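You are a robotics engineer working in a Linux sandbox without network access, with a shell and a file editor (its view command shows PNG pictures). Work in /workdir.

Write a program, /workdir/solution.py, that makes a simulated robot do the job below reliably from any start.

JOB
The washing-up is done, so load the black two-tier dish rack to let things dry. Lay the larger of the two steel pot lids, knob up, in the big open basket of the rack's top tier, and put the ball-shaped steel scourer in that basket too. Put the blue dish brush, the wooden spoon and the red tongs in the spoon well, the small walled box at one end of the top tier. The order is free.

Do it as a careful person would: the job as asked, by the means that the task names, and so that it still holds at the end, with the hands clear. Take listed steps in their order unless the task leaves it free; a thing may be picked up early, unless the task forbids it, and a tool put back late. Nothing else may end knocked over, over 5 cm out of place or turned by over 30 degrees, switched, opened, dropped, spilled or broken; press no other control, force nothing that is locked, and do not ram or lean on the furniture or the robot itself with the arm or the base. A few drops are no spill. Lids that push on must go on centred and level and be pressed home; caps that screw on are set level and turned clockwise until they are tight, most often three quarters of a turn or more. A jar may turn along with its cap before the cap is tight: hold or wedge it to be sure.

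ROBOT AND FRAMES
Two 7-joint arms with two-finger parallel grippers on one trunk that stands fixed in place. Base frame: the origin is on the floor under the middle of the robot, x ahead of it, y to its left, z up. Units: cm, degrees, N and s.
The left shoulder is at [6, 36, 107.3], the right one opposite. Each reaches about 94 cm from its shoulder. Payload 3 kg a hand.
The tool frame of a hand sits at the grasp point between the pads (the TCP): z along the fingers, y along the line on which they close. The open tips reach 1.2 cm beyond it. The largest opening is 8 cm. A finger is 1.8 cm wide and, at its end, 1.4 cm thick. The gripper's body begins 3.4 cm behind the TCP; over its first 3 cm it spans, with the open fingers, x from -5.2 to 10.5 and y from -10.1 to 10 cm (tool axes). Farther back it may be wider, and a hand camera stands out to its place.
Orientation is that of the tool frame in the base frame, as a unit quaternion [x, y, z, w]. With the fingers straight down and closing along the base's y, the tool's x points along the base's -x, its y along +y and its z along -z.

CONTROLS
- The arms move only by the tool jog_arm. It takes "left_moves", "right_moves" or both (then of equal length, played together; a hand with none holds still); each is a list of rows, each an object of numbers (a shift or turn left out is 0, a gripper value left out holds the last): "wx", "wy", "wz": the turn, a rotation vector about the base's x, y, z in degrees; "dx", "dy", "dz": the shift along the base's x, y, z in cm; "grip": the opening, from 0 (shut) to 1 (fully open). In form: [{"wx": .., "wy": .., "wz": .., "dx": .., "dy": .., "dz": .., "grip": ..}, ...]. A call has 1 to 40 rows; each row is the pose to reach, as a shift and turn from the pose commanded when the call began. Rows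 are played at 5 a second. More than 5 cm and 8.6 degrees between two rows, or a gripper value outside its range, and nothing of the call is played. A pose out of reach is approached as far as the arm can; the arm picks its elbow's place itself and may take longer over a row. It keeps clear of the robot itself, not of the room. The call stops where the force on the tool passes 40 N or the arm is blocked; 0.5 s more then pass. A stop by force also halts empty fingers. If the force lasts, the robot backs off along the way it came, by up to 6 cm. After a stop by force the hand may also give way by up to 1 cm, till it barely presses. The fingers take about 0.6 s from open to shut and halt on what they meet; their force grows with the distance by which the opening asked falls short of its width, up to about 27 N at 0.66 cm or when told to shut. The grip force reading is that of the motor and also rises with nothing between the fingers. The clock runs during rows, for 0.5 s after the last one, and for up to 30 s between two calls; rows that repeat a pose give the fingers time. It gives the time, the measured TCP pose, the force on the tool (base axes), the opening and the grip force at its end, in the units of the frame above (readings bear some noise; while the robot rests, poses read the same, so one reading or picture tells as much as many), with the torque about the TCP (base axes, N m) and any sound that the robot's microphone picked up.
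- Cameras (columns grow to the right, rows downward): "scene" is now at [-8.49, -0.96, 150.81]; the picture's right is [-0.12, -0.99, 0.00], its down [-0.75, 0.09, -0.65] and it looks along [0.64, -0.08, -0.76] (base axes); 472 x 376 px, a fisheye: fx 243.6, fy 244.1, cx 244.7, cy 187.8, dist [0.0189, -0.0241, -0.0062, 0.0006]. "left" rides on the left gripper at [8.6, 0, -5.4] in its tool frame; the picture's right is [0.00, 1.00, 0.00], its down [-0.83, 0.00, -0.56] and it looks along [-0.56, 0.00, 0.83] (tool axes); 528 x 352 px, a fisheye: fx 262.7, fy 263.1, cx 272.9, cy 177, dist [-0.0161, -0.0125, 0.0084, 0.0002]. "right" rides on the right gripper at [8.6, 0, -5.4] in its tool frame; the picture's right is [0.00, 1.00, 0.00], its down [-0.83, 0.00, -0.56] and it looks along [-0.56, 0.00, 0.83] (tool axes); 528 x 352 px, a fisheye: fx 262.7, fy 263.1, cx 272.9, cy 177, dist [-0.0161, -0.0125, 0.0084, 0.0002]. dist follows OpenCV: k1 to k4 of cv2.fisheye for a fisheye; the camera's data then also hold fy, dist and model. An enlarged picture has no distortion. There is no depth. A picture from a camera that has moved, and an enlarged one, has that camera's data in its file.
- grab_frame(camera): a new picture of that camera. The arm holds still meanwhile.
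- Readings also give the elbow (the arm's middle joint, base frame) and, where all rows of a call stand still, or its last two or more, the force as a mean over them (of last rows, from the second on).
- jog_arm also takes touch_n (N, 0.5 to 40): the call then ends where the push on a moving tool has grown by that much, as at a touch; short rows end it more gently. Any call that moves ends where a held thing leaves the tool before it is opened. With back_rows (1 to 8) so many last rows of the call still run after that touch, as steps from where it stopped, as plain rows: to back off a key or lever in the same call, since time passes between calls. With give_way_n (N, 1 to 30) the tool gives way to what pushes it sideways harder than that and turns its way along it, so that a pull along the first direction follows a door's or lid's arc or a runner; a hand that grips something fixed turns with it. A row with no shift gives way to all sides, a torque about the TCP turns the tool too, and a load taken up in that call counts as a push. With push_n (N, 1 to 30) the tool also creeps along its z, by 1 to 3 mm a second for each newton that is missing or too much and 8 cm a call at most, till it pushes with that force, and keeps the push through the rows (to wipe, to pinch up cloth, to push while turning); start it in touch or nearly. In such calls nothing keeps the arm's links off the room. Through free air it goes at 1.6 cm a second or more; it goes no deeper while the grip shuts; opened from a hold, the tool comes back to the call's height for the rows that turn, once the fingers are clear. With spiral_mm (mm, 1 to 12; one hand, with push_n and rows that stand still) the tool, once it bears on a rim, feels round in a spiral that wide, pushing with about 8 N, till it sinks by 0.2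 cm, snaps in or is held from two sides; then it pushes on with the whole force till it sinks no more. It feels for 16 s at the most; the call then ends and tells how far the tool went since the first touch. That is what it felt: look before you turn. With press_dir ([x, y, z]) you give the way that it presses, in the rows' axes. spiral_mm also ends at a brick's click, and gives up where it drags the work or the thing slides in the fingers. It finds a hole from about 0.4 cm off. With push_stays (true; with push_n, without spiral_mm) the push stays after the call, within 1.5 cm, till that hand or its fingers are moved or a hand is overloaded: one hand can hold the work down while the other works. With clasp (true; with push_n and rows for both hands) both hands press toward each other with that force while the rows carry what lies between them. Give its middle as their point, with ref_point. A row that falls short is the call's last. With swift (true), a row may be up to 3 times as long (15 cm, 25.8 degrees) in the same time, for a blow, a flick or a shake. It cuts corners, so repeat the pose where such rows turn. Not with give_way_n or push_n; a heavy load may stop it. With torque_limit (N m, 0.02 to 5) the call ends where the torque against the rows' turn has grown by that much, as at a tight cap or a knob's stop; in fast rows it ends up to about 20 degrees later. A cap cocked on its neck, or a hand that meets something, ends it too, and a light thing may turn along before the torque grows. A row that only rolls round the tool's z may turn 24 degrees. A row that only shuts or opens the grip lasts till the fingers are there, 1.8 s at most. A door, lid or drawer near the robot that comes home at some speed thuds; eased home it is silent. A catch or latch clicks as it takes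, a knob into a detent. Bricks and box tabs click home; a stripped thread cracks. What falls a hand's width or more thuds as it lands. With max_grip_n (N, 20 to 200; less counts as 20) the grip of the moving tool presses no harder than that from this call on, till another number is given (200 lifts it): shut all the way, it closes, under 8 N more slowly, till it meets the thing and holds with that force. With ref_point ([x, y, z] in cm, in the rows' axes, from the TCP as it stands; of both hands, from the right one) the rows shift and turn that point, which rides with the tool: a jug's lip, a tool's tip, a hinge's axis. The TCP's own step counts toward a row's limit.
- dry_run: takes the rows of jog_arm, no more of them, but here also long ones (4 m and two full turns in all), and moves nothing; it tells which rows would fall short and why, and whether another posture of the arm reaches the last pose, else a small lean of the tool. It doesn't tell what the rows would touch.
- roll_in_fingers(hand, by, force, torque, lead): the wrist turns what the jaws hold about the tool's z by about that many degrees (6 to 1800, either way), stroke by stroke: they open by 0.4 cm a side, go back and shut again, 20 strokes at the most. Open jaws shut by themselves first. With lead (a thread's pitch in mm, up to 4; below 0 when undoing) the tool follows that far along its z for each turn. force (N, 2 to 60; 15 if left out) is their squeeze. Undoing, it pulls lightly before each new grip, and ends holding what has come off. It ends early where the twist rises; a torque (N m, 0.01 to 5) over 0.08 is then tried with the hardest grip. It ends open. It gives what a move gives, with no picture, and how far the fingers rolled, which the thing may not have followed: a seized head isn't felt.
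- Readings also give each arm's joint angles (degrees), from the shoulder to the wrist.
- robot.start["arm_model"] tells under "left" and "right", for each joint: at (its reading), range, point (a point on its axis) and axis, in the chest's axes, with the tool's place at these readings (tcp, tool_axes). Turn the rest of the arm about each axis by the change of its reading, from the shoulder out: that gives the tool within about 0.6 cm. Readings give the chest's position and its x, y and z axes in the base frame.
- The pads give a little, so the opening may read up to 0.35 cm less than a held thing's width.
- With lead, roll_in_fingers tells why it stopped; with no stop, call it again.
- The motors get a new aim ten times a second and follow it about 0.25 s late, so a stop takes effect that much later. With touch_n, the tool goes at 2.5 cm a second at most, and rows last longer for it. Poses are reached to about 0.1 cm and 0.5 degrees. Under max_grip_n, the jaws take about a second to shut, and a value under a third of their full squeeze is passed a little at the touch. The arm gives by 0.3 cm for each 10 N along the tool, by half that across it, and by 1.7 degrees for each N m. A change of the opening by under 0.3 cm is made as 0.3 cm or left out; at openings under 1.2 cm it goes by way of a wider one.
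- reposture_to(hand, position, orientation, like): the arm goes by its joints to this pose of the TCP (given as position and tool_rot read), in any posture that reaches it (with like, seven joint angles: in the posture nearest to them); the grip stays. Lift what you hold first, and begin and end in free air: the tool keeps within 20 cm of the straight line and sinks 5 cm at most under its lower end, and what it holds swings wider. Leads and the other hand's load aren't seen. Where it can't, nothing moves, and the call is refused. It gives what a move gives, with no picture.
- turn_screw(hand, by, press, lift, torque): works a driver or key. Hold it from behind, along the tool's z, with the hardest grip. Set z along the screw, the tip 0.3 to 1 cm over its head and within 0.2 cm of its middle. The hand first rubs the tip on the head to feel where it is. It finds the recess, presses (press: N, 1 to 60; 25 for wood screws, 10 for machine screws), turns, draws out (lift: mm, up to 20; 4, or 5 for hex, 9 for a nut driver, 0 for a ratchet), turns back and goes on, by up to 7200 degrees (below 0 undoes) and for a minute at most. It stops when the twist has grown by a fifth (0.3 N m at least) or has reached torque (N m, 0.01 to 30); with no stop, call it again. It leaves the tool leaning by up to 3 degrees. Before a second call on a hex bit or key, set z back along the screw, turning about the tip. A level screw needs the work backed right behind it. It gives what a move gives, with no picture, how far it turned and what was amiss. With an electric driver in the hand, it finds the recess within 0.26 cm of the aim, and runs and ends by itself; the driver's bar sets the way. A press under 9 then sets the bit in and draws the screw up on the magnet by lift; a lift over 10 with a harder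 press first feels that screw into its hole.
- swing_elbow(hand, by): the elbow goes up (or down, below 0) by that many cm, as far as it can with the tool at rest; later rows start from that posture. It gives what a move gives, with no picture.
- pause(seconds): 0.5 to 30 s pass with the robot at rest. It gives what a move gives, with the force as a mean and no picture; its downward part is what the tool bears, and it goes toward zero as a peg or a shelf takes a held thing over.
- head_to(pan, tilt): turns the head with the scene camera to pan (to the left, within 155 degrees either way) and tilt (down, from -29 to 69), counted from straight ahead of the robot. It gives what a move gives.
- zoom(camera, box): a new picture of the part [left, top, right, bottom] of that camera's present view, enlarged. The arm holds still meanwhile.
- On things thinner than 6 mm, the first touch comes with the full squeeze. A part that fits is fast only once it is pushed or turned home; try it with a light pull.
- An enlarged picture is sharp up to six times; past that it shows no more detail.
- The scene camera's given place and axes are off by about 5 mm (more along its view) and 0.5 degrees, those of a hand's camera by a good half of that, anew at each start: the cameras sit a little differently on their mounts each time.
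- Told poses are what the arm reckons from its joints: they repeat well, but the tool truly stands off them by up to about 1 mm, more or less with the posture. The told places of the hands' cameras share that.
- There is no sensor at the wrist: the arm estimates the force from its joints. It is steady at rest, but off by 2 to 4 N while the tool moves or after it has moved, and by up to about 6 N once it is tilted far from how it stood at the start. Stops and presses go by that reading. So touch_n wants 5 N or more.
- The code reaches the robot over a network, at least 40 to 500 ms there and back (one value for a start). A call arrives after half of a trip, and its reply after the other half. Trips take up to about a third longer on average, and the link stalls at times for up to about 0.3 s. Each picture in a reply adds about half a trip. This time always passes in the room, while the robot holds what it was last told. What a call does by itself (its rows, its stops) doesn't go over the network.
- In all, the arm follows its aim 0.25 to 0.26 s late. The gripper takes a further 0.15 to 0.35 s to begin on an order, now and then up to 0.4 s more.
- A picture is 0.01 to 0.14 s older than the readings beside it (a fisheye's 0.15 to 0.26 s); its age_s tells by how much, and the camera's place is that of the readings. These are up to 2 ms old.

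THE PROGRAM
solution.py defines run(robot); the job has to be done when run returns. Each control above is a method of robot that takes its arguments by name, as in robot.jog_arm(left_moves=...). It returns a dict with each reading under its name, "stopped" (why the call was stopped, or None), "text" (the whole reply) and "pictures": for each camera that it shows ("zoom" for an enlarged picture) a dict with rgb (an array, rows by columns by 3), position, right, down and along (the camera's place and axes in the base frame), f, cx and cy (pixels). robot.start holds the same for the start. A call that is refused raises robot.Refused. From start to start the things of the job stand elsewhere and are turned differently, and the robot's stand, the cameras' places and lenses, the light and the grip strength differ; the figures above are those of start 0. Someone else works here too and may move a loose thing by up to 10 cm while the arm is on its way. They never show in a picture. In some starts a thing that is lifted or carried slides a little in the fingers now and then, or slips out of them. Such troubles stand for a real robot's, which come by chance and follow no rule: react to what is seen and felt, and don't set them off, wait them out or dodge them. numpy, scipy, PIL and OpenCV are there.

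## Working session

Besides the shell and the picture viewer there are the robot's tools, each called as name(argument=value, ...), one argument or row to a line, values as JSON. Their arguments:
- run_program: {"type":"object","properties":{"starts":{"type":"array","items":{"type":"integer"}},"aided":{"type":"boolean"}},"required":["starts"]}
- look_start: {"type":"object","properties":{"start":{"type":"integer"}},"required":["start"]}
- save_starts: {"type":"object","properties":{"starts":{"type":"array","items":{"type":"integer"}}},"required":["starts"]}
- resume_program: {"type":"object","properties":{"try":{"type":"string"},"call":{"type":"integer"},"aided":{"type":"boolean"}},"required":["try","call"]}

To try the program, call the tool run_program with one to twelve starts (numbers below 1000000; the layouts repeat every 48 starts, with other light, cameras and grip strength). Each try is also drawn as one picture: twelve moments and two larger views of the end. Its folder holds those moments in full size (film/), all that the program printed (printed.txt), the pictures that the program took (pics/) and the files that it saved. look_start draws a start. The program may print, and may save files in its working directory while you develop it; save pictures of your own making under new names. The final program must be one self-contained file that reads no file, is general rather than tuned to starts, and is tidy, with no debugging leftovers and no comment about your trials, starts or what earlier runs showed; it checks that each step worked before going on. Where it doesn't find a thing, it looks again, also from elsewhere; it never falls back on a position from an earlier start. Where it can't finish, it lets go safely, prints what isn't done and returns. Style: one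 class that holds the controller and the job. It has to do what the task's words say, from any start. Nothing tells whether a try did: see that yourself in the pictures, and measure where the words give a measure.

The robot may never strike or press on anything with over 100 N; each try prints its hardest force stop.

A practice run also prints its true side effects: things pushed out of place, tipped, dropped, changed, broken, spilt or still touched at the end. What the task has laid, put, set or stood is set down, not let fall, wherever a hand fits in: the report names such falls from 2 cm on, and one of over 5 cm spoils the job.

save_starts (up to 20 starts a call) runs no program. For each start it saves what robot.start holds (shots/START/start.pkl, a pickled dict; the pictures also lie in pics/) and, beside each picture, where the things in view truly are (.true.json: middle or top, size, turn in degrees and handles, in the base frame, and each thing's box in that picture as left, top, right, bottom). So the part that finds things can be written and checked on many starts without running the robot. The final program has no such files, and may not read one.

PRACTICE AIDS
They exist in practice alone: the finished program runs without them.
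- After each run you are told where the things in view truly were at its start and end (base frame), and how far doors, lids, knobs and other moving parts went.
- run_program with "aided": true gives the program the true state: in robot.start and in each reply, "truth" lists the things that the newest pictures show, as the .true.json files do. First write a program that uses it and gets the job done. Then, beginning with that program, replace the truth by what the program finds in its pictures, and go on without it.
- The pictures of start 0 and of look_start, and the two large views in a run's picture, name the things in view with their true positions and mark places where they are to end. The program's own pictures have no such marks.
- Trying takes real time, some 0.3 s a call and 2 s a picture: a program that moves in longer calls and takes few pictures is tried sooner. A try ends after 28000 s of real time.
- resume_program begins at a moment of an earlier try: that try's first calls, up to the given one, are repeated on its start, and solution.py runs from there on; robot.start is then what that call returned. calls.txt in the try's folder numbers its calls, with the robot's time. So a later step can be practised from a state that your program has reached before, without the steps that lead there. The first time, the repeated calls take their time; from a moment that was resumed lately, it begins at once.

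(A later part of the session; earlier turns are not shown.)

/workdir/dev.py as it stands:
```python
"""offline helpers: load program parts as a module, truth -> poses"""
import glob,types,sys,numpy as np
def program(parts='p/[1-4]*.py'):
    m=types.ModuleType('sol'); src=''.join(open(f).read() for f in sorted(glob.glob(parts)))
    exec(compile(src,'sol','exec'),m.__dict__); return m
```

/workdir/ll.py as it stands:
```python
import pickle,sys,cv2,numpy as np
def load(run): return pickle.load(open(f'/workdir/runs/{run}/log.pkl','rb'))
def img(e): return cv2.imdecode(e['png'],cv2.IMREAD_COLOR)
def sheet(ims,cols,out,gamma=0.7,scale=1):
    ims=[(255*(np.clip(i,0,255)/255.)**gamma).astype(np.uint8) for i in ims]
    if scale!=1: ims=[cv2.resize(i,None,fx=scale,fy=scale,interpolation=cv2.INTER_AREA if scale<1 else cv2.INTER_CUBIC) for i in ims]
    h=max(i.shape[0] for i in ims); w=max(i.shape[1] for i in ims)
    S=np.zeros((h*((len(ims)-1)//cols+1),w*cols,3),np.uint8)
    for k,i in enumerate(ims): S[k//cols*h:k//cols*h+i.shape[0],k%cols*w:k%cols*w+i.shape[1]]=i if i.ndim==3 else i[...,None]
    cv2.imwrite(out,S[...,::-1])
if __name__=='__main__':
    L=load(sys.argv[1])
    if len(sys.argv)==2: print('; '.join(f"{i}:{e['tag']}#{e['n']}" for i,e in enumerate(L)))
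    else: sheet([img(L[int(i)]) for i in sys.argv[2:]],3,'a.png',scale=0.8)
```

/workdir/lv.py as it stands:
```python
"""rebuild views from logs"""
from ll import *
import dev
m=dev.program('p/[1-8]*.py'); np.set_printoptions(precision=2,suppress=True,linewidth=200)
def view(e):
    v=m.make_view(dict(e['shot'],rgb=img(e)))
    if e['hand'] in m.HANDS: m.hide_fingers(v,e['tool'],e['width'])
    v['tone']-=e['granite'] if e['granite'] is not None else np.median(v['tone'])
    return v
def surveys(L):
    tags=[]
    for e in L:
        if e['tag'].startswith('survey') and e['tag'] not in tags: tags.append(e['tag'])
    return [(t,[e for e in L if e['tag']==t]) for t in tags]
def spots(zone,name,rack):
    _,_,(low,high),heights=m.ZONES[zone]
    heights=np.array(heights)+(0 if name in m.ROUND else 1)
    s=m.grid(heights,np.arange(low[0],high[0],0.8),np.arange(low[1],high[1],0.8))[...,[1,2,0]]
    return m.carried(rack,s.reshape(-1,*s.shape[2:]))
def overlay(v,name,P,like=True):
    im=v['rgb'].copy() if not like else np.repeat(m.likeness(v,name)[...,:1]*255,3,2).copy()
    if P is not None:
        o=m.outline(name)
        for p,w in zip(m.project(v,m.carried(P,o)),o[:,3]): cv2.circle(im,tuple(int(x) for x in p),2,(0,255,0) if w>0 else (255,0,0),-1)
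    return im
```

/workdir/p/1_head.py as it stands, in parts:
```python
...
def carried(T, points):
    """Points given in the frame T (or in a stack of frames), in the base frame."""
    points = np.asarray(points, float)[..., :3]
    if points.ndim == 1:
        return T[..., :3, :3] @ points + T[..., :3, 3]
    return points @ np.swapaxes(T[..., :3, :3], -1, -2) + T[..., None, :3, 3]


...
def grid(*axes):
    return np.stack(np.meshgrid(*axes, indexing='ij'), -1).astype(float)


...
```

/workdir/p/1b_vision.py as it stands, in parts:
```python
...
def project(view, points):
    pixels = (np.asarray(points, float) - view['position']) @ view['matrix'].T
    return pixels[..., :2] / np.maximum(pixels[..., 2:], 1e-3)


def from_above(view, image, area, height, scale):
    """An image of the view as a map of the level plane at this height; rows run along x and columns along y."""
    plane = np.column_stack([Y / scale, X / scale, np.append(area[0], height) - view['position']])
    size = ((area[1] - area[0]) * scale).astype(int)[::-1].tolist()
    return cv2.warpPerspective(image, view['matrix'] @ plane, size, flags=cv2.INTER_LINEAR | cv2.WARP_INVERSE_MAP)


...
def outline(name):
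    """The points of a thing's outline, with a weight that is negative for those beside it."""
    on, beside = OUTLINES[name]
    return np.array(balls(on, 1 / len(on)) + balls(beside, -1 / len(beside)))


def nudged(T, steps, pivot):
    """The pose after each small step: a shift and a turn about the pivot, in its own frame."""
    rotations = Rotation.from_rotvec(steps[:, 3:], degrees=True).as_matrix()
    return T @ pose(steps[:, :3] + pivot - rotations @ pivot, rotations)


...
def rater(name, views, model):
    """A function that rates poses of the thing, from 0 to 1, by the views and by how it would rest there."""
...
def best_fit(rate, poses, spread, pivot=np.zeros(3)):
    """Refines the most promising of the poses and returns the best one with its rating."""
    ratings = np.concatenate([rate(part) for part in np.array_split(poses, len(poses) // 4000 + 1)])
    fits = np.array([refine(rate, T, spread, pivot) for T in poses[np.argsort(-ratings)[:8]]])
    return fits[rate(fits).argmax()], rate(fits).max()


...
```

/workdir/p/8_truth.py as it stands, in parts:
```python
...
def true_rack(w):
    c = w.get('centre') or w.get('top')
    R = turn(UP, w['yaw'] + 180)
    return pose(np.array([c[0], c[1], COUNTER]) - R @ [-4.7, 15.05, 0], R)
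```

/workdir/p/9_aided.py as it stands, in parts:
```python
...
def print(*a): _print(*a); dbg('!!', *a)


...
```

run_program(
  starts=[52,53,54,56,57,58,61,63,64,66,68,69],
  aided=true,
)

```text
start 52: the program ran to its end; ended at 442 s after 246 calls; force stops 0; side effects: none; picture: runs/020_start52/film.png
truly, at the start (base frame, cm): large steel lid middle [66.1, 12.8, 88.9], turned -175.0 degrees; dish rack top basket top [69.4, -31.5, 103.6], turned -180.0 degrees; steel scourer middle [59.1, 33.6, 87.7], turned 3.0 degrees; dish brush middle [86.0, 31.0, 88.0], turned -88.0 degrees; dish rack spoon well top [64.0, -9.8, 103.6], turned -180.0 degrees; wooden spoon middle [70.0, 45.0, 86.8], turned 180.0 degrees
truly, at the end (base frame, cm): large steel lid middle [68.9, -28.3, 111.1], turned 155.0 degrees; dish rack top basket top [68.9, -31.6, 103.5], turned 180.0 degrees; steel scourer middle [68.8, -42.4, 105.7], turned -75.0 degrees; dish brush middle [60.4, -7.3, 111.5], turned -66.0 degrees; dish rack spoon well top [63.5, -9.9, 103.5], turned 180.0 degrees; wooden spoon middle [57.4, -4.8, 112.7], turned -77.0 degrees; tongs middle [64.7, -4.9, 113.0], turned 93.0 degrees
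truly, parts that move: kettle lid turns from 0 (shut) to 82 (open) degrees: -0 at the start, -0 to -0 on the way, -0 at the end; kettle switch turns from 0 (shut) to 14 (open) degrees: 0 at the start, 0 to 0 on the way, 0 at the end; kitchen scale tare button slides from 0 (shut) to 2 (open) mm: -0 at the start, -0 to -0 on the way, -0 at the end; top drawer slides from 0 (shut) to 515 (open) mm: -0 at the start, -0 to -0 on the way, -0 at the end; right low cupboard door turns from 0 (shut) to 108 (open) degrees: 0 at the start, 0 to 0 on the way, 0 at the end
The rack is loaded.

start 53: the program ran to its end; ended at 521 s after 251 calls; force stops 0; side effects: none; picture: runs/020_start53/film.png
truly, at the start (base frame, cm): large steel lid middle [64.0, 16.2, 88.9], turned 100.0 degrees; dish rack top basket top [64.4, -31.5, 103.6], turned -180.0 degrees; steel scourer middle [67.8, 36.3, 87.7], turned -154.0 degrees; dish brush middle [81.0, 31.0, 88.0], turned -88.0 degrees; dish rack spoon well top [59.0, -9.8, 103.6], turned -180.0 degrees; wooden spoon middle [65.0, 45.0, 86.8], turned 180.0 degrees; tongs middle [65.5, -58.5, 87.5], turned 180.0 degrees; dish rack middle [62.5, -24.4, 99.7], turned -180.0 degrees
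truly, at the end (base frame, cm): large steel lid middle [64.7, -27.8, 111.2], turned 73.0 degrees; dish rack top basket top [64.3, -31.5, 103.6], turned -180.0 degrees; steel scourer middle [64.4, -41.6, 105.3], turned 129.0 degrees; dish brush middle [56.5, -6.7, 112.1], turned -78.0 degrees; dish rack spoon well top [58.9, -9.8, 103.6], turned -180.0 degrees; wooden spoon middle [53.2, -4.5, 112.9], turned -79.0 degrees; tongs middle [60.1, -4.7, 113.1], turned 94.0 degrees
truly, parts that move: kettle lid turns from 0 (shut) to 82 (open) degrees: -0 at the start, -0 to -0 on the way, -0 at the end; kitchen scale tare button slides from 0 (shut) to 2 (open) mm: -0 at the start, -0 to -0 on the way, -0 at the end; kettle switch turns from 0 (shut) to 14 (open) degrees: 0 at the start, 0 to 0 on the way, 0 at the end; top drawer slides from 0 (shut) to 515 (open) mm: -0 at the start, -0 to -0 on the way, -0 at the end; right low cupboard door turns from 0 (shut) to 108 (open) degrees: 0 at the start, 0 to 0 on the way, 0 at the end
dish brush: it has left the fingers
The rack is loaded.

start 54: the program ran to its end; ended at 447 s after 255 calls; force stops 0; side effects: none; picture: runs/020_start54/film.png
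truly, at the start (base frame, cm): large steel lid middle [64.0, 17.0, 88.9], turned 180.0 degrees; dish rack top basket top [64.4, -31.5, 103.6], turned -180.0 degrees; steel scourer middle [69.4, 34.6, 87.7], turned -36.0 degrees; dish brush middle [81.0, 31.0, 88.0], turned -88.0 degrees; dish rack spoon well top [59.0, -9.8, 103.6], turned -180.0 degrees; wooden spoon middle [65.0, 45.0, 86.8], turned 180.0 degrees; tongs middle [70.8, -57.1, 87.5], turned -176.0 degrees; dish rack middle [62.5, -24.4, 99.7], turned -180.0 degrees
truly, at the end (base frame, cm): large steel lid middle [64.3, -28.9, 111.1], turned 146.0 degrees; dish rack top basket top [64.3, -31.8, 103.6], turned 180.0 degrees; steel scourer middle [64.2, -43.1, 105.7], turned -105.0 degrees; dish brush middle [59.0, -7.7, 113.4], turned -84.0 degrees; dish rack spoon well top [58.9, -10.1, 103.6], turned 180.0 degrees; wooden spoon middle [56.3, -4.7, 113.0], turned -94.0 degrees; tongs middle [61.0, -5.2, 113.0], turned 95.0 degrees
truly, parts that move: kettle lid turns from 0 (shut) to 82 (open) degrees: -0 at the start, -0 to -0 on the way, -0 at the end; kitchen scale tare button slides from 0 (shut) to 2 (open) mm: -0 at the start, -0 to -0 on the way, -0 at the end; kettle switch turns from 0 (shut) to 14 (open) degrees: 0 at the start, 0 to 0 on the way, 0 at the end; top drawer slides from 0 (shut) to 515 (open) mm: -0 at the start, -0 to -0 on the way, -0 at the end; right low cupboard door turns from 0 (shut) to 108 (open) degrees: 0 at the start, 0 to 0 on the way, 0 at the end
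wooden spoon: it has left the fingers
The rack is loaded.

start 56: the program ran to its end; ended at 426 s after 249 calls; force stops 0; side effects: none; picture: runs/020_start56/film.png
truly, at the start (base frame, cm): large steel lid middle [66.2, 18.5, 88.9], turned -103.0 degrees; dish rack top basket top [69.3, -26.5, 103.6], turned 180.0 degrees; steel scourer middle [59.0, 38.9, 87.7], turned 39.0 degrees; dish brush middle [86.0, 36.0, 88.0], turned -88.0 degrees; dish rack spoon well top [63.9, -4.8, 103.6], turned 180.0 degrees; wooden spoon middle [65.9, 52.7, 86.8], turned -14.0 degrees; tongs middle [70.6, -55.0, 87.5], turned 180.0 degrees
truly, at the end (base frame, cm): large steel lid middle [69.1, -22.9, 111.1], turned -148.0 degrees; dish rack top basket top [69.1, -26.6, 103.6], turned 180.0 degrees; steel scourer middle [69.1, -36.7, 105.3], turned -37.0 degrees; dish brush middle [62.5, -2.1, 112.9], turned -84.0 degrees; dish rack spoon well top [63.7, -4.9, 103.5], turned 180.0 degrees; wooden spoon middle [60.5, 0.6, 113.0], turned -97.0 degrees; tongs middle [65.1, 0.2, 113.0], turned 94.0 degrees
truly, parts that move: kettle switch turns from 0 (shut) to 14 (open) degrees: 0 at the start, 0 to 0 on the way, 0 at the end; kettle lid turns from 0 (shut) to 82 (open) degrees: -0 at the start, -0 to -0 on the way, -0 at the end; kitchen scale tare button slides from 0 (shut) to 2 (open) mm: -0 at the start, -0 to -0 on the way, -0 at the end; top drawer slides from 0 (shut) to 515 (open) mm: -0 at the start, -0 to -0 on the way, -0 at the end; right low cupboard door turns from 0 (shut) to 108 (open) degrees: 0 at the start, 0 to 0 on the way, 0 at the end
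dish brush: the left hand met something on its way
The rack is loaded.

start 57: the program ran to its end; ended at 445 s after 221 calls; force stops 0; side effects: none; picture: runs/020_start57/film.png
truly, at the start (base frame, cm): large steel lid middle [60.6, 17.2, 88.9], turned -168.0 degrees; dish rack top basket top [64.3, -31.5, 103.6], turned 180.0 degrees; steel scourer middle [59.0, 36.7, 87.7], turned -98.0 degrees; dish brush middle [81.0, 31.0, 88.0], turned -88.0 degrees; dish rack spoon well top [58.9, -9.8, 103.6], turned 180.0 degrees; wooden spoon middle [65.0, 45.0, 86.8], turned 180.0 degrees; tongs middle [65.5, -58.5, 87.5], turned 180.0 degrees
truly, at the end (base frame, cm): large steel lid middle [64.0, -28.1, 111.1], turned 160.0 degrees; dish rack top basket top [63.9, -31.6, 103.6], turned 180.0 degrees; steel scourer middle [63.9, -41.8, 105.3], turned -176.0 degrees; dish brush middle [55.9, -6.8, 112.1], turned -74.0 degrees; dish rack spoon well top [58.7, -9.9, 103.5], turned 180.0 degrees; wooden spoon middle [53.8, -4.5, 112.9], turned -84.0 degrees; tongs middle [60.1, -4.9, 113.0], turned 94.0 degrees
truly, parts that move: kettle lid turns from 0 (shut) to 82 (open) degrees: -0 at the start, -0 to -0 on the way, -0 at the end; kitchen scale tare button slides from 0 (shut) to 2 (open) mm: -0 at the start, -0 to -0 on the way, -0 at the end; kettle switch turns from 0 (shut) to 14 (open) degrees: 0 at the start, 0 to 0 on the way, 0 at the end; top drawer slides from 0 (shut) to 515 (open) mm: -0 at the start, -0 to -0 on the way, -0 at the end; right low cupboard door turns from 0 (shut) to 108 (open) degrees: 0 at the start, 0 to 0 on the way, 0 at the end
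The rack is loaded.

start 58: the program ran to its end; ended at 437 s after 239 calls; force stops 0; side effects: none; picture: runs/020_start58/film.png
truly, at the start (base frame, cm): large steel lid middle [63.7, 14.2, 88.9], turned -4.0 degrees; dish rack top basket top [64.3, -31.5, 103.6], turned 180.0 degrees; steel scourer middle [55.1, 36.2, 87.7], turned -95.0 degrees; dish brush middle [81.0, 31.0, 88.0], turned -88.0 degrees; dish rack spoon well top [58.9, -9.8, 103.6], turned 180.0 degrees; wooden spoon middle [65.0, 45.0, 86.8], turned 180.0 degrees
truly, at the end (base frame, cm): large steel lid middle [64.2, -28.3, 111.1], turned -34.0 degrees; dish rack top basket top [64.0, -31.6, 103.6], turned 180.0 degrees; steel scourer middle [63.9, -42.3, 105.6], turned -166.0 degrees; dish brush middle [57.1, -7.1, 112.9], turned -83.0 degrees; wooden spoon middle [55.4, -4.4, 113.0], turned -96.0 degrees; tongs middle [60.1, -5.1, 112.8], turned 93.0 degrees
truly, parts that move: kettle lid turns from 0 (shut) to 82 (open) degrees: -0 at the start, -0 to -0 on the way, -0 at the end; kitchen scale tare button slides from 0 (shut) to 2 (open) mm: -0 at the start, -0 to -0 on the way, -0 at the end; kettle switch turns from 0 (shut) to 14 (open) degrees: 0 at the start, 0 to 0 on the way, 0 at the end; top drawer slides from 0 (shut) to 515 (open) mm: -0 at the start, -0 to -0 on the way, -0 at the end; right low cupboard door turns from 0 (shut) to 108 (open) degrees: 0 at the start, 0 to 0 on the way, 0 at the end
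The rack is loaded.

start 61: the program ran to its end; ended at 582 s after 331 calls; force stops 0; side effects: none; picture: runs/020_start61/film.png
truly, at the start (base frame, cm): large steel lid middle [61.8, 11.7, 88.9], turned -178.0 degrees; dish rack top basket top [64.3, -31.5, 103.6], turned 180.0 degrees; steel scourer middle [58.2, 33.8, 87.7], turned 170.0 degrees; dish brush middle [81.0, 31.0, 88.0], turned -88.0 degrees; dish rack spoon well top [58.9, -9.8, 103.6], turned 180.0 degrees; wooden spoon middle [65.0, 45.0, 86.8], turned 180.0 degrees; tongs middle [68.1, -56.0, 87.5], turned -15.0 degrees; dish rack middle [62.5, -24.5, 99.7], turned 180.0 degrees
truly, at the end (base frame, cm): large steel lid middle [65.6, -27.7, 111.2], turned 151.0 degrees; dish rack top basket top [64.9, -31.7, 103.6], turned -179.0 degrees; steel scourer middle [65.1, -41.0, 105.3], turned 121.0 degrees; dish brush middle [57.3, -7.4, 113.1], turned -77.0 degrees; dish rack spoon well top [59.2, -10.0, 103.6], turned -179.0 degrees; wooden spoon middle [56.3, -4.7, 113.1], turned -94.0 degrees; tongs middle [61.0, -5.1, 113.0], turned 94.0 degrees
truly, parts that move: kettle lid turns from 0 (shut) to 82 (open) degrees: -0 at the start, -0 to -0 on the way, -0 at the end; kitchen scale tare button slides from 0 (shut) to 2 (open) mm: -0 at the start, -0 to -0 on the way, -0 at the end; kettle switch turns from 0 (shut) to 14 (open) degrees: 0 at the start, 0 to 0 on the way, 0 at the end; top drawer slides from 0 (shut) to 515 (open) mm: -0 at the start, -0 to -0 on the way, -0 at the end; right low cupboard door turns from 0 (shut) to 108 (open) degrees: 0 at the start, 0 to 0 on the way, 0 at the end
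large lid: the right hand met something on its way
scourer: the fingers did not take it (opening 0.0 cm)
wooden spoon: it has left the fingers
The rack is loaded.

start 63: the program ran to its end; ended at 382 s after 209 calls; force stops 0; side effects: none; picture: runs/020_start63/film.png
truly, at the start (base frame, cm): large steel lid middle [60.2, 13.9, 88.9], turned 87.0 degrees; dish rack top basket top [64.3, -31.5, 103.6], turned 180.0 degrees; steel scourer middle [53.8, 35.7, 87.7], turned -23.0 degrees; dish brush middle [81.0, 31.0, 88.0], turned -88.0 degrees; dish rack spoon well top [58.9, -9.8, 103.6], turned 180.0 degrees; wooden spoon middle [65.0, 45.0, 86.8], turned 180.0 degrees; tongs middle [73.0, -58.7, 87.5], turned 2.0 degrees; dish rack middle [62.5, -24.5, 99.7], turned 180.0 degrees
truly, at the end (base frame, cm): large steel lid middle [64.3, -28.6, 111.1], turned 56.0 degrees; dish rack top basket top [64.0, -31.6, 103.6], turned 179.0 degrees; steel scourer middle [63.9, -42.9, 105.7], turned -139.0 degrees; dish brush middle [58.5, -6.5, 112.1], turned -83.0 degrees; wooden spoon middle [55.1, -4.8, 112.8], turned -93.0 degrees; tongs middle [73.0, -58.7, 87.5], turned 2.0 degrees
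truly, parts that move: kettle lid turns from 0 (shut) to 82 (open) degrees: -0 at the start, -0 to -0 on the way, -0 at the end; kitchen scale tare button slides from 0 (shut) to 2 (open) mm: -0 at the start, -0 to -0 on the way, -0 at the end; kettle switch turns from 0 (shut) to 14 (open) degrees: 0 at the start, 0 to 0 on the way, 0 at the end; top drawer slides from 0 (shut) to 515 (open) mm: -0 at the start, -0 to -0 on the way, -0 at the end; right low cupboard door turns from 0 (shut) to 108 (open) degrees: 0 at the start, 0 to 0 on the way, 0 at the end
dish brush: the fingers did not take it (opening 0.0 cm)
Not done: tongs: the hands cannot get at it

start 64: the program ran to its end; ended at 395 s after 218 calls; force stops 0; side effects: none; picture: runs/020_start64/film.png
truly, at the start (base frame, cm): large steel lid middle [58.9, 11.6, 88.9], turned 86.0 degrees; dish rack top basket top [64.4, -36.5, 103.6], turned -180.0 degrees; steel scourer middle [71.8, 32.8, 87.7], turned 73.0 degrees; dish brush middle [81.0, 26.0, 88.0], turned -88.0 degrees; dish rack spoon well top [59.0, -14.8, 103.6], turned -180.0 degrees; wooden spoon middle [62.8, 43.8, 86.8], turned 4.0 degrees; tongs middle [66.8, -62.3, 87.5], turned -178.0 degrees
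truly, at the end (base frame, cm): large steel lid middle [64.5, -33.1, 111.1], turned 41.0 degrees; dish rack top basket top [64.4, -36.6, 103.6], turned -180.0 degrees; steel scourer middle [64.6, -46.9, 105.3], turned -1.0 degrees; dish brush middle [57.3, -11.7, 112.0], turned -81.0 degrees; dish rack spoon well top [58.9, -15.0, 103.6], turned -180.0 degrees; wooden spoon middle [55.2, -9.7, 113.0], turned -95.0 degrees; tongs middle [60.5, -10.2, 112.9], turned 93.0 degrees; dish rack middle [62.5, -29.6, 99.7], turned -180.0 degrees
truly, parts that move: kettle lid turns from 0 (shut) to 82 (open) degrees: -0 at the start, -0 to -0 on the way, -0 at the end; kitchen scale tare button slides from 0 (shut) to 2 (open) mm: -0 at the start, -0 to -0 on the way, -0 at the end; kettle switch turns from 0 (shut) to 14 (open) degrees: 0 at the start, 0 to 0 on the way, 0 at the end; top drawer slides from 0 (shut) to 515 (open) mm: -0 at the start, -0 to -0 on the way, -0 at the end; right low cupboard door turns from 0 (shut) to 108 (open) degrees: 0 at the start, 0 to 0 on the way, 0 at the end
The rack is loaded.

start 66: the program ran to its end; ended at 503 s after 251 calls; force stops 0; side effects: none; picture: runs/020_start66/film.png
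truly, at the start (base frame, cm): large steel lid middle [64.0, 9.1, 88.9], turned -169.0 degrees; dish rack top basket top [64.3, -36.5, 103.6], turned 180.0 degrees; steel scourer middle [67.7, 31.9, 87.7], turned -172.0 degrees; dish brush middle [81.0, 26.0, 88.0], turned -88.0 degrees; dish rack spoon well top [58.9, -14.8, 103.6], turned 180.0 degrees; wooden spoon middle [65.0, 40.0, 86.8], turned 180.0 degrees; tongs middle [61.1, -67.3, 87.5], turned -59.0 degrees
truly, at the end (base frame, cm): large steel lid middle [64.2, -33.2, 111.1], turned 164.0 degrees; dish rack top basket top [64.1, -36.7, 103.6], turned 180.0 degrees; steel scourer middle [64.1, -46.9, 105.3], turned 115.0 degrees; dish brush middle [55.8, -12.3, 111.6], turned -67.0 degrees; dish rack spoon well top [58.8, -14.9, 103.6], turned 180.0 degrees; wooden spoon middle [52.8, -9.8, 112.8], turned -78.0 degrees; tongs middle [60.2, -9.9, 113.0], turned 94.0 degrees; dish rack middle [62.3, -29.6, 99.7], turned 180.0 degrees
truly, parts that move: kettle lid turns from 0 (shut) to 82 (open) degrees: -0 at the start, -0 to -0 on the way, -0 at the end; kettle switch turns from 0 (shut) to 14 (open) degrees: 0 at the start, 0 to 0 on the way, 0 at the end; kitchen scale tare button slides from 0 (shut) to 2 (open) mm: -0 at the start, -0 to -0 on the way, -0 at the end; top drawer slides from 0 (shut) to 515 (open) mm: -0 at the start, -0 to -0 on the way, -0 at the end; right low cupboard door turns from 0 (shut) to 108 (open) degrees: 0 at the start, 0 to 0 on the way, 0 at the end
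scourer: the fingers did not take it (opening 0.0 cm)
The rack is loaded.

start 68: the program ran to its end; ended at 548 s after 294 calls; force stops 0; side effects: dish rack was pushed out of place; pot lid was dropped, not set down; large steel lid was let fall 6 cm into its place; picture: runs/020_start68/film.png
truly, at the start (base frame, cm): large steel lid middle [61.8, 13.2, 88.9], turned -168.0 degrees; dish rack top basket top [64.3, -31.5, 103.6], turned 180.0 degrees; steel scourer middle [62.7, 36.4, 87.7], turned 168.0 degrees; dish brush middle [81.0, 31.0, 88.0], turned -88.0 degrees; dish rack spoon well top [58.9, -9.8, 103.6], turned 180.0 degrees; wooden spoon middle [61.2, 46.5, 86.8], turned 2.0 degrees; tongs middle [68.9, -59.1, 87.5], turned -178.0 degrees; dish rack middle [62.5, -24.5, 99.7], turned 180.0 degrees
truly, at the end (base frame, cm): large steel lid middle [67.5, -19.5, 112.1], turned -146.0 degrees; dish rack top basket top [64.7, -45.2, 103.6], turned 180.0 degrees; steel scourer middle [64.9, -55.8, 105.7], turned 104.0 degrees; dish brush middle [56.8, -20.4, 113.7], turned -106.0 degrees; dish rack spoon well top [59.4, -23.4, 103.6], turned 180.0 degrees; wooden spoon middle [55.3, -18.1, 112.9], turned -88.0 degrees; tongs middle [69.1, -65.1, 87.5], turned -177.0 degrees; dish rack middle [62.8, -38.1, 99.7], turned 180.0 degrees
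truly, parts that move: kettle lid turns from 0 (shut) to 82 (open) degrees: -0 at the start, -0 to -0 on the way, -0 at the end; kitchen scale tare button slides from 0 (shut) to 2 (open) mm: -0 at the start, -0 to -0 on the way, -0 at the end; kettle switch turns from 0 (shut) to 14 (open) degrees: 0 at the start, 0 to 0 on the way, 0 at the end; top drawer slides from 0 (shut) to 515 (open) mm: -0 at the start, -0 to -0 on the way, -0 at the end; right low cupboard door turns from 0 (shut) to 108 (open) degrees: 0 at the start, 0 to 0 on the way, 0 at the end; second drawer slides from 0 (shut) to 515 (open) mm: 0 at the start, 0 to 0 on the way, 0 at the end
large lid: the right hand met something on its way
large lid: the right arm was stopped on its way: stopped (right hand): the held thing left the tool; the commanded pose is now the measured one
Not done: large lid: it was not found
Not done: tongs: the hands cannot get at it

start 69: the program ran to its end; ended at 483 s after 250 calls; force stops 0; side effects: none; picture: runs/020_start69/film.png
truly, at the start (base frame, cm): large steel lid middle [60.5, 18.7, 88.9], turned -153.0 degrees; dish rack top basket top [64.3, -31.5, 103.6], turned 180.0 degrees; steel scourer middle [58.4, 52.7, 87.7], turned -1.0 degrees; dish brush middle [81.0, 31.0, 88.0], turned -88.0 degrees; dish rack spoon well top [58.9, -9.8, 103.6], turned 180.0 degrees; wooden spoon middle [61.4, 41.8, 86.8], turned 167.0 degrees; tongs middle [59.1, -61.6, 87.5], turned -146.0 degrees; dish rack middle [62.5, -24.5, 99.7], turned 180.0 degrees
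truly, at the end (base frame, cm): large steel lid middle [64.5, -27.9, 111.1], turned 176.0 degrees; dish rack top basket top [64.3, -31.6, 103.6], turned 180.0 degrees; steel scourer middle [64.4, -41.9, 105.3], turned 0.0 degrees; dish brush middle [57.2, -6.6, 112.3], turned -78.0 degrees; dish rack spoon well top [58.9, -9.9, 103.6], turned 180.0 degrees; wooden spoon middle [54.2, -4.7, 112.8], turned -86.0 degrees; tongs middle [60.6, -4.9, 113.0], turned 94.0 degrees
truly, parts that move: kettle lid turns from 0 (shut) to 82 (open) degrees: -0 at the start, -0 to -0 on the way, -0 at the end; kitchen scale tare button slides from 0 (shut) to 2 (open) mm: -0 at the start, -0 to -0 on the way, -0 at the end; kettle switch turns from 0 (shut) to 14 (open) degrees: 0 at the start, 0 to 0 on the way, 0 at the end; top drawer slides from 0 (shut) to 515 (open) mm: -0 at the start, -0 to -0 on the way, -0 at the end; induction plate heat dial turns from 210 (shut) to 0 (open) degrees: 210 at the start, 210 to 210 on the way, 210 at the end; right low cupboard door turns from 0 (shut) to 108 (open) degrees: 0 at the start, 0 to 0 on the way, 0 at the end
The rack is loaded.
```

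```bash
cd /workdir; for s in 68 61; do echo == $s; cut -c1-200 runs/020_start$s/debug.txt | head -n 22; done; grep -A3 "found tongs" runs/020_start63/debug.txt | cut -c1-200; sed -n 24,48p runs/020_start68/calls.txt | tr '\n' ';'
```

```text
== 68
#12 t=17 rack [ 63.7 -24.4  -0.3] true [ 63.6 -24.9] 180.0
#23 t=34 found large lid [-2.2 37.5  0. ] dir [0. 0. 1.] roll 0 err [-0.1 -0.1  0. ]
   plan right direct m 1.0 cost 2.2 hold [0. 0. 5.] z [ 0.  0. -1.] put [ 64.7 -28.  112.6] 1s
   hover [-0.   0.4  0. ] err [-0.1  0.3  0. ]
   #30 jog_ t=50 [61.66, 13.53, 92.6] w8.01 touch
   #31 jog_ t=51 [61.67, 13.54, 92.58] w8.01 touch
!! large lid: the right hand met something on its way
   opened 8.01 -> 8.01 0.0 y [-0.5  0.9 -0. ]
#50 t=81 found large lid [ 2.7 34.3  0. ] dir [0. 0. 1.] roll 0 err [-0.1 -0.1  0. ]
   plan right direct m 1.0 cost 22.8 hold [0. 0. 5.] z [-0.  -0.3 -1. ] put [ 64.6 -28.  112.6] 0s
   hover [-0.1  0.1  0. ] err [-0.2  0.   0. ]
   #61 repo t=107 [64.55, -17.87, 122.53] w0.0 the held thing left the tool; the commanded p
!! large lid: the right arm was stopped on its way: stopped (right hand): the held thing left the tool; the commanded pose is now the measured one
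#72 t=121 rack [ 64.  -30.1  -0.5] true [ 64.1 -38.5] 180.0
#98 t=158 rack [ 64.  -38.   -0.7] true [ 64.1 -38.5] 180.0
#116 t=189 NOT FOUND large lid [67.5, -14.9, 114.2]
#116 t=189 found scourer [-2.2 74.3  0. ] dir [0. 0. 1.] roll 0 err [ 0.  -0.1  0. ]
   plan left relay m 1.0 cost 0.8 hold [0.  0.  2.1] z [ 0.  0. -1.] put [63.5  1.  88.1] 7s
   hover [-0.1 -0.   0. ] err [-0.1 -0.1  0. ]
   #128 jog_ t=227 [63.51, 0.89, 88.08] w3.89 touch
   opened 3.89 -> 8.01 0.0 y [-0.2  1.   0. ]
#139 t=243 found scourer [-1.4 38.4  0. ] dir [0. 0. 1.] roll 0 err [-0.5 -0.6  0. ]
== 61
#12 t=13 rack [ 64.1 -24.7   0.1] true [ 63.6 -24.9] 180.0
#23 t=28 found large lid [-2.3 36.7  0. ] dir [0. 0. 1.] roll 0 err [-0.   0.3  0. ]
   plan right direct m 1.0 cost 3.1 hold [0. 0. 5.] z [ 0.  0. -1.] put [ 65.1 -28.3 112.6] 0s
   hover [-0.2 -0.3  0. ] err [-0.3  0.   0. ]
   #37 jog_ t=58 [65.16, -28.25, 117.45] w4.03 touch
   #39 jog_ t=61 [65.14, -28.35, 115.44] w4.03 touch
   #40 jog_ t=62 [65.12, -28.39, 115.45] w4.03 touch
   #41 jog_ t=64 [65.1, -28.39, 115.47] w4.03 touch
   #45 jog_ t=83 [61.72, 11.93, 92.03] w3.99 touch
!! large lid: the right hand met something on its way
#60 t=106 rack [ 64.2 -23.6   0.4] true [ 63.7 -24.9] -180.0
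#69 t=118 found large lid [-2.1 36.3  0. ] dir [0. 0. 1.] roll 0 err [0.  0.3 0. ]
   plan right direct m 1.0 cost 4.3 hold [0. 0. 5.] z [ 0.3 -0.2 -1. ] put [ 65.3 -27.2 112.6] 0s
   hover [-0. -0.  0.] err [-0.   0.2  0. ]
   #82 jog_ t=146 [65.26, -27.08, 117.05] w4.03 touch
   #84 jog_ t=148 [65.19, -27.29, 115.51] w4.03 touch
   #85 jog_ t=150 [65.32, -27.38, 114.13] w4.03 touch
#98 t=168 rack [ 64.5 -25.    0.2] true [ 64.2 -25. ] -179.0
#98 t=168 found large lid [ 1.5 -2.8 22.2] dir [0. 0. 1.] roll 0 err [ 0.4  0.  -0.1] STOWED [ 1.1 -2.7 25.2] 1
#107 t=181 found scourer [-6. 59.  0.] dir [0. 0. 1.] roll 0 err [0.1 0.2 0. ]
   plan left relay m 1.0 cost 0.7 hold [0.  0.  2.1] z [ 0.  0. -1.] put [63.4 14.  88.1] 6s
   hover [-0.1 -0.2  0. ] err [ 0.1 -0.   0. ]
#132 t=228 found tongs [ 10.2 -35.1   1.5] dir [1. 0. 0.] roll -180 err [ 0.2 -0.1  0. ]
#142 t=249 found dish brush [16.2 56.   1.9] dir [-0.   1.  -0.1] roll 0 err [-0.3 -0.5 -0. ]
   plan left direct m 1.0 cost 12.3 hold [20.3  0.2  0.9] z [ 0.2  0.1 -1. ] put [ 57.6  -2.5 120.2] 0s
   hover [-0.7  0.1  0. ] err [ 4.   2.1 -0. ]
--
#207 t=370 found tongs [ 10.5 -35.1   1.5] dir [1. 0. 0.] roll -180 err [ 0.2 -0.1  0. ]
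!! Not done: tongs: the hands cannot get at it
24 37.7 s reposture_to;25 40.9 s reposture_to;26 42.2 s jog_arm;27 45.2 s jog_arm;28 45.6 s zoom;29 47.1 s jog_arm;30 49.7 s jog_arm;31 51.0 s jog_arm;32 52.3 s jog_arm;33 56.0 s jog_arm;34 58.4 s reposture_to;35 58.7 s zoom;36 60.4 s reposture_to;37 60.8 s zoom;38 63.1 s reposture_to;39 63.4 s zoom;40 65.8 s reposture_to;41 66.1 s zoom;42 70.0 s reposture_to;43 72.5 s reposture_to;44 72.8 s zoom;45 74.8 s reposture_to;46 75.2 s zoom;47 77.7 s reposture_to;48 78.1 s zoom;
```

View /workdir/runs/020_start68/film.png

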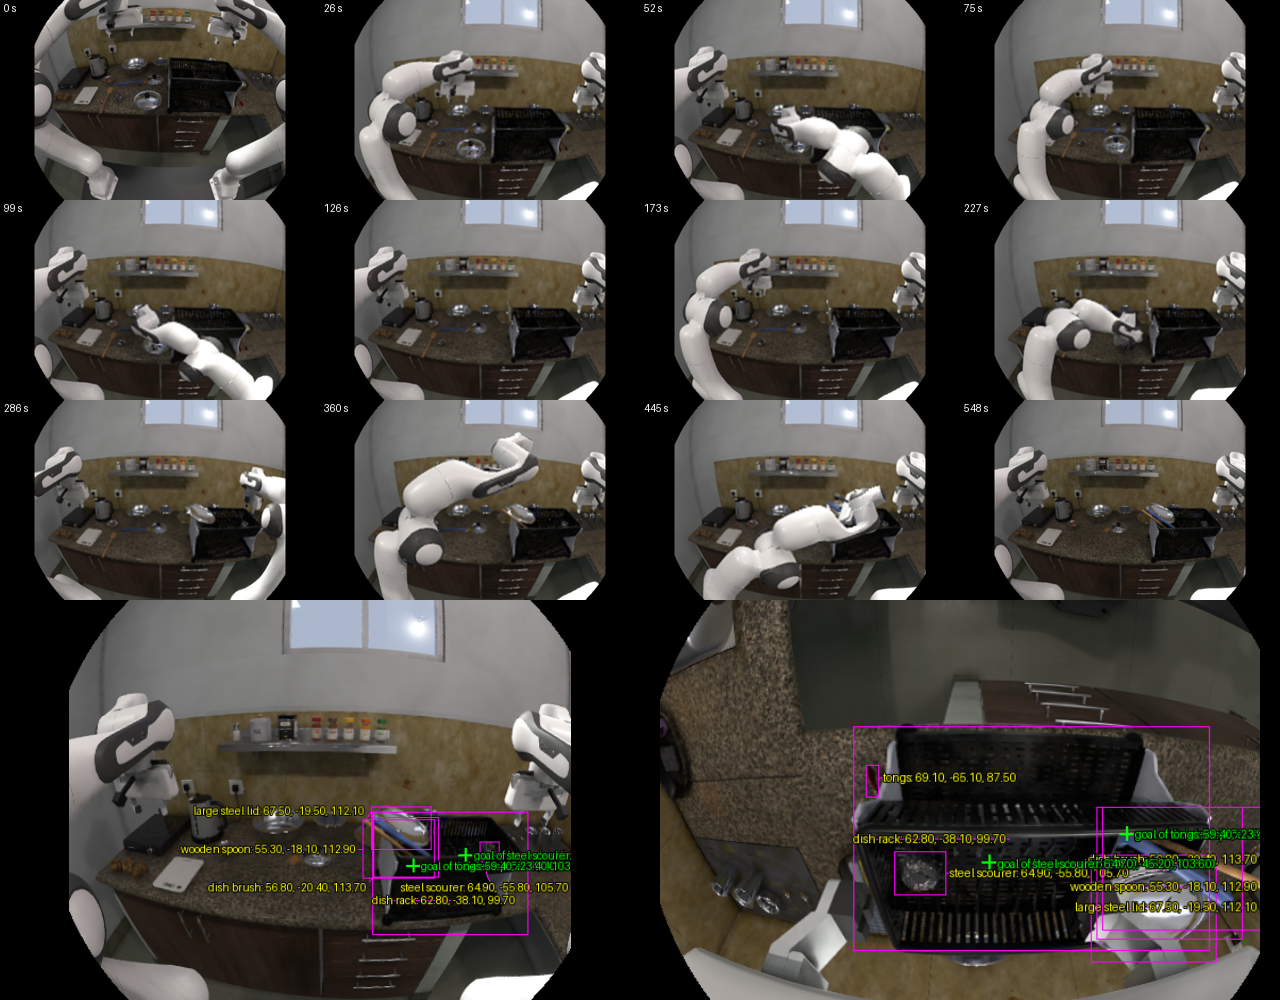

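```bash
cd /workdir; python3 - <<'E'
import sys; sys.argv=['x']
from lv import *
ims=[]
L=load('020_start61')
S=surveys(L); print([t for t,E in S])
for t,E in [S[0],[s for s in S if s[0].startswith('survey rack')][2]]:
  for e in E[:2]:
    v=view(e); im=(255*(v['rgb']/255)**0.55).astype(np.uint8).copy()
    R=m.true_rack(e['truth']['dish rack spoon well'])
    for x in (-12,-6,0,6,12):
        p=m.project(v,m.carried(R,[[x,-3.6,22.2]]))[0]; cv2.circle(im,tuple(int(a) for a in p),2,(0,255,0),-1)
    ims.append(im)
sheet(ims,2,'a.png',gamma=1)
E
```

```text
['survey rack 3', 'survey left 14', 'survey rack 50', 'survey left 60', 'survey rack 88', 'survey left 98', 'survey rack 117', 'survey left 126', 'survey rack 153', 'survey left 161', 'survey rack 183', 'survey left 194', 'survey rack 224', 'survey right 233', 'survey rack 257', 'survey left 266', 'survey rack 294', 'survey left 303', 'survey right 313', 'survey rack 322']
```

View /workdir/a.png

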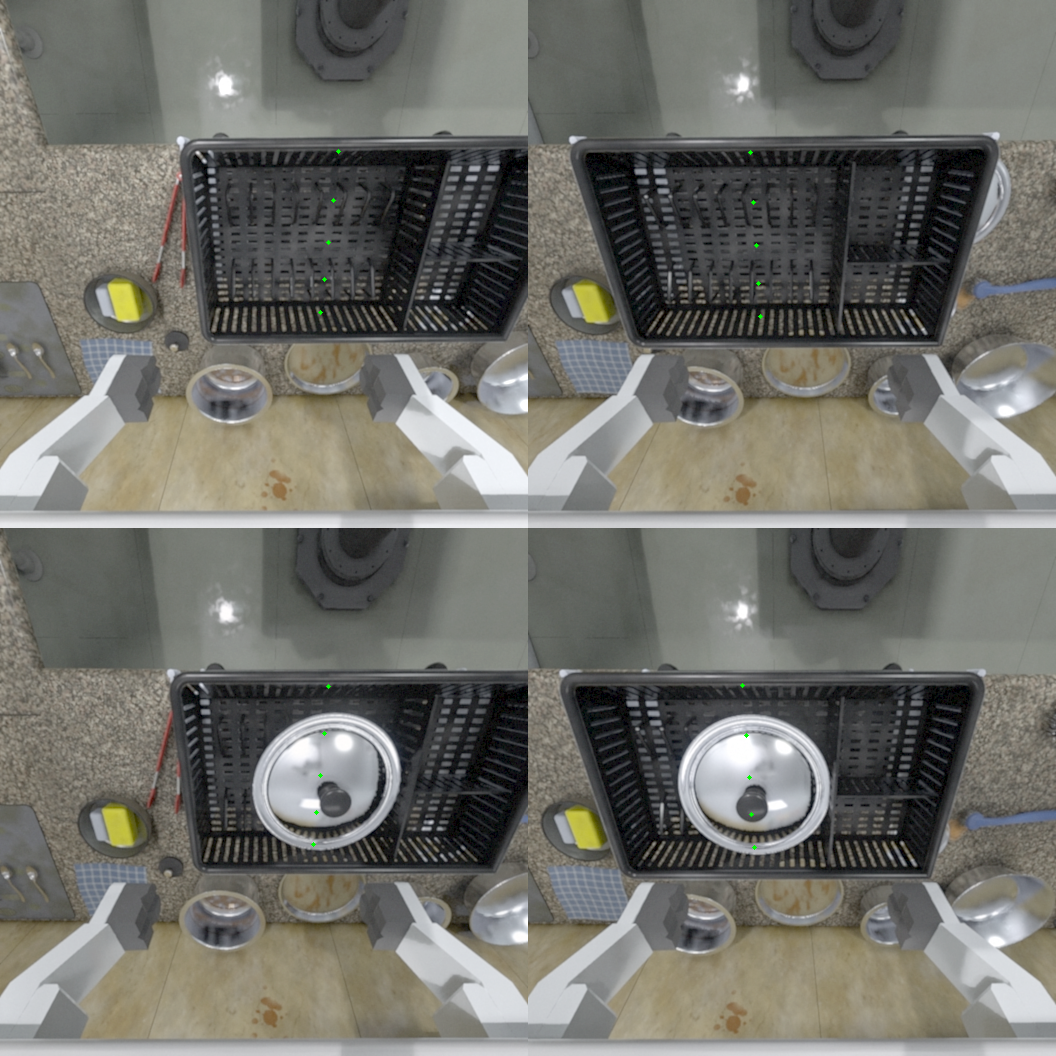

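```bash
cd /workdir; cat > v20.py <<'E'
from lv import *
import glob,os
out=[]
for d in sys.argv[1:]:
    run=os.path.basename(d); L=load(run); res=[]
    for t,E in surveys(L):
        if t.split()[1]!='rack' or len(E)<4: continue
        if 'dish rack spoon well' not in E[-1]['truth']: continue
        V=[view(e) for e in E]; T=m.true_rack(E[-1]['truth']['dish rack spoon well'])
        steps=m.grid(np.arange(-6,6.1,0.6),np.arange(-6,6.1,0.6),0,0,0,range(-12,13,3)).reshape(-1,6)
        rate=m.rater(m.RACK,V,m.outline(m.RACK))
        P,r=m.best_fit(rate,m.nudged(E[0]['rack'],steps,np.zeros(3)),[0.4,0.4,0,0,0,1])
        e=(P-T)[:2,3]; res.append('%s:%+.1f,%+.1f %.2f/%.2f'%(t.split()[2],*e,r,rate(T[None])[0]))
    print(run,' | '.join(res),flush=True)
E
(python3 v20.py runs/020_start5* > a.txt & python3 v20.py runs/020_start6* > b.txt; wait); cat a.txt b.txt
```

```text
020_start52 3:-0.4,+0.2 0.45/0.37 | 40:-0.4,+0.2 0.39/0.33 | 100:-0.5,+0.2 0.39/0.31 | 138:-0.4,+0.1 0.36/0.30 | 199:-0.5,+0.2 0.36/0.28 | 236:-0.4,+0.2 0.36/0.28
020_start53 3:-0.4,+0.6 0.41/0.33 | 39:-0.4,+0.5 0.40/0.30 | 100:-0.3,+0.5 0.39/0.31 | 138:-0.3,+0.6 0.38/0.30 | 172:-0.3,+0.6 0.36/0.29 | 204:-0.4,+0.6 0.37/0.30 | 240:-0.3,+0.6 0.35/0.30
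020_start54 3:+0.3,-0.3 0.38/0.31 | 39:+0.2,-0.3 0.38/0.30 | 99:+0.3,-0.3 0.36/0.27 | 130:+0.2,-0.2 0.36/0.28 | 171:+0.3,-0.3 0.34/0.27 | 206:+0.3,-0.3 0.33/0.25 | 244:+0.3,-0.3 0.34/0.28
020_start56 3:-0.0,-0.0 0.37/0.36 | 40:-0.2,+0.2 0.38/0.36 | 101:-0.2,+0.2 0.36/0.34 | 135:-0.2,+0.1 0.35/0.32 | 170:-0.3,+0.2 0.34/0.31 | 202:-0.2,+0.2 0.34/0.31 | 239:-0.2,+0.1 0.34/0.32
020_start57 3:-0.3,+0.0 0.36/0.32 | 40:-0.3,+0.1 0.33/0.28 | 100:-0.4,+0.1 0.35/0.26 | 138:-0.4,+0.1 0.33/0.24 | 172:-0.4,+0.1 0.32/0.24 | 210:-0.5,+0.1 0.33/0.24
020_start58 3:-0.1,-0.1 0.44/0.43 | 39:-0.2,+0.0 0.45/0.42 | 97:-0.4,-0.0 0.44/0.39 | 134:-0.3,-0.1 0.41/0.37 | 191:-0.2,-0.1 0.39/0.35 | 229:-0.3,-0.1 0.40/0.36
020_start61 3:+0.5,+0.1 0.31/0.26 | 50:+0.5,+1.3 0.30/0.27 | 88:+0.4,-0.0 0.29/0.25 | 117:+0.5,+1.3 0.30/0.26 | 153:+0.4,+1.4 0.30/0.26 | 183:+0.4,+0.0 0.29/0.26 | 224:+0.3,+0.1 0.30/0.26 | 257:+0.3,+0.0 0.28/0.25 | 294:+0.3,+0.0 0.27/0.26 | 322:+0.4,+0.0 0.29/0.26
020_start63 3:-0.2,-0.1 0.42/0.40 | 40:-0.2,-0.0 0.39/0.37 | 77:-0.0,+0.0 0.40/0.40 | 115:+0.0,+0.0 0.38/0.37 | 152:-0.0,+0.1 0.40/0.39 | 189:-0.1,+0.1 0.38/0.37
020_start64 3:+0.2,+0.1 0.35/0.33 | 39:+0.0,+0.2 0.34/0.31 | 98:+0.4,+0.1 0.33/0.31 | 133:+0.2,+0.3 0.33/0.29 | 169:+0.5,+0.1 0.31/0.28 | 207:+0.3,+0.3 0.32/0.29
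020_start66 3:-0.1,+0.3 0.40/0.38 | 39:-0.2,+0.3 0.38/0.34 | 94:-0.2,+0.3 0.37/0.33 | 130:-0.4,+0.2 0.39/0.33 | 169:-0.4,+0.2 0.36/0.31 | 203:-0.3,+0.2 0.34/0.29 | 240:-0.3,+0.2 0.34/0.31
020_start68 3:+0.1,+0.4 0.49/0.39 | 33:+0.1,+0.4 0.49/0.39 | 63:-0.1,+8.4 0.24/0.32 | 90:-0.1,+0.4 0.43/0.37 | 156:-0.1,+0.3 0.36/0.31 | 193:-0.1,+0.3 0.34/0.30 | 238:-0.1,+0.3 0.33/0.30 | 266:-0.0,+0.3 0.32/0.29
020_start69 3:+0.1,+0.2 0.33/0.30 | 40:+0.0,+0.3 0.34/0.31 | 100:+0.1,+0.2 0.32/0.31 | 138:+0.1,+0.2 0.31/0.29 | 176:+0.1,+0.2 0.30/0.29 | 240:+0.1,+0.3 0.29/0.26
```

```bash
cd /workdir; cat > v21.py <<'E'
from lv import *
ims=[]
for run,tag in (('020_start61','50'),('020_start58','39'),('020_start53','39')):
    L=load(run); E=[E for t,E in surveys(L) if t.split()[2]==tag][0]; V=[view(e) for e in E]
    T=m.true_rack(E[-1]['truth']['dish rack spoon well'])
    rate=m.rater(m.RACK,V,m.outline(m.RACK))
    print(run,rate(m.nudged(T,np.outer(np.arange(-2,2.1,.25),[0,1,0,0,0,0]),np.zeros(3))))
    print(run,rate(m.nudged(T,np.outer(np.arange(-2,2.1,.25),[1,0,0,0,0,0]),np.zeros(3))))
    area=T[:2,3]+np.array([[-17,-26],[17,26]])
    for v in V[1:3]:
        ims.append(np.clip(m.from_above(v,v['tone'].mean(2),area,86+26.7,10)*70+200,0,255))
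sheet(ims,2,'a.png',gamma=1)
E
python3 v21.py
```

```text
020_start61 [0.15 0.17 0.2  0.23 0.25 0.25 0.24 0.25 0.27 0.27 0.25 0.24 0.26 0.27 0.26 0.22 0.18]
020_start61 [0.13 0.14 0.16 0.16 0.17 0.18 0.18 0.23 0.27 0.29 0.3  0.28 0.24 0.22 0.21 0.19 0.18]
020_start58 [0.22 0.24 0.26 0.27 0.29 0.32 0.35 0.4  0.42 0.4  0.37 0.36 0.35 0.31 0.27 0.24 0.22]
020_start58 [0.21 0.23 0.21 0.24 0.26 0.29 0.39 0.43 0.42 0.38 0.31 0.26 0.25 0.23 0.21 0.19 0.17]
020_start53 [0.16 0.15 0.15 0.18 0.22 0.24 0.25 0.28 0.3  0.32 0.33 0.32 0.29 0.31 0.32 0.29 0.26]
020_start53 [0.14 0.12 0.14 0.19 0.22 0.3  0.34 0.32 0.3  0.25 0.21 0.18 0.18 0.16 0.13 0.11 0.09]
```

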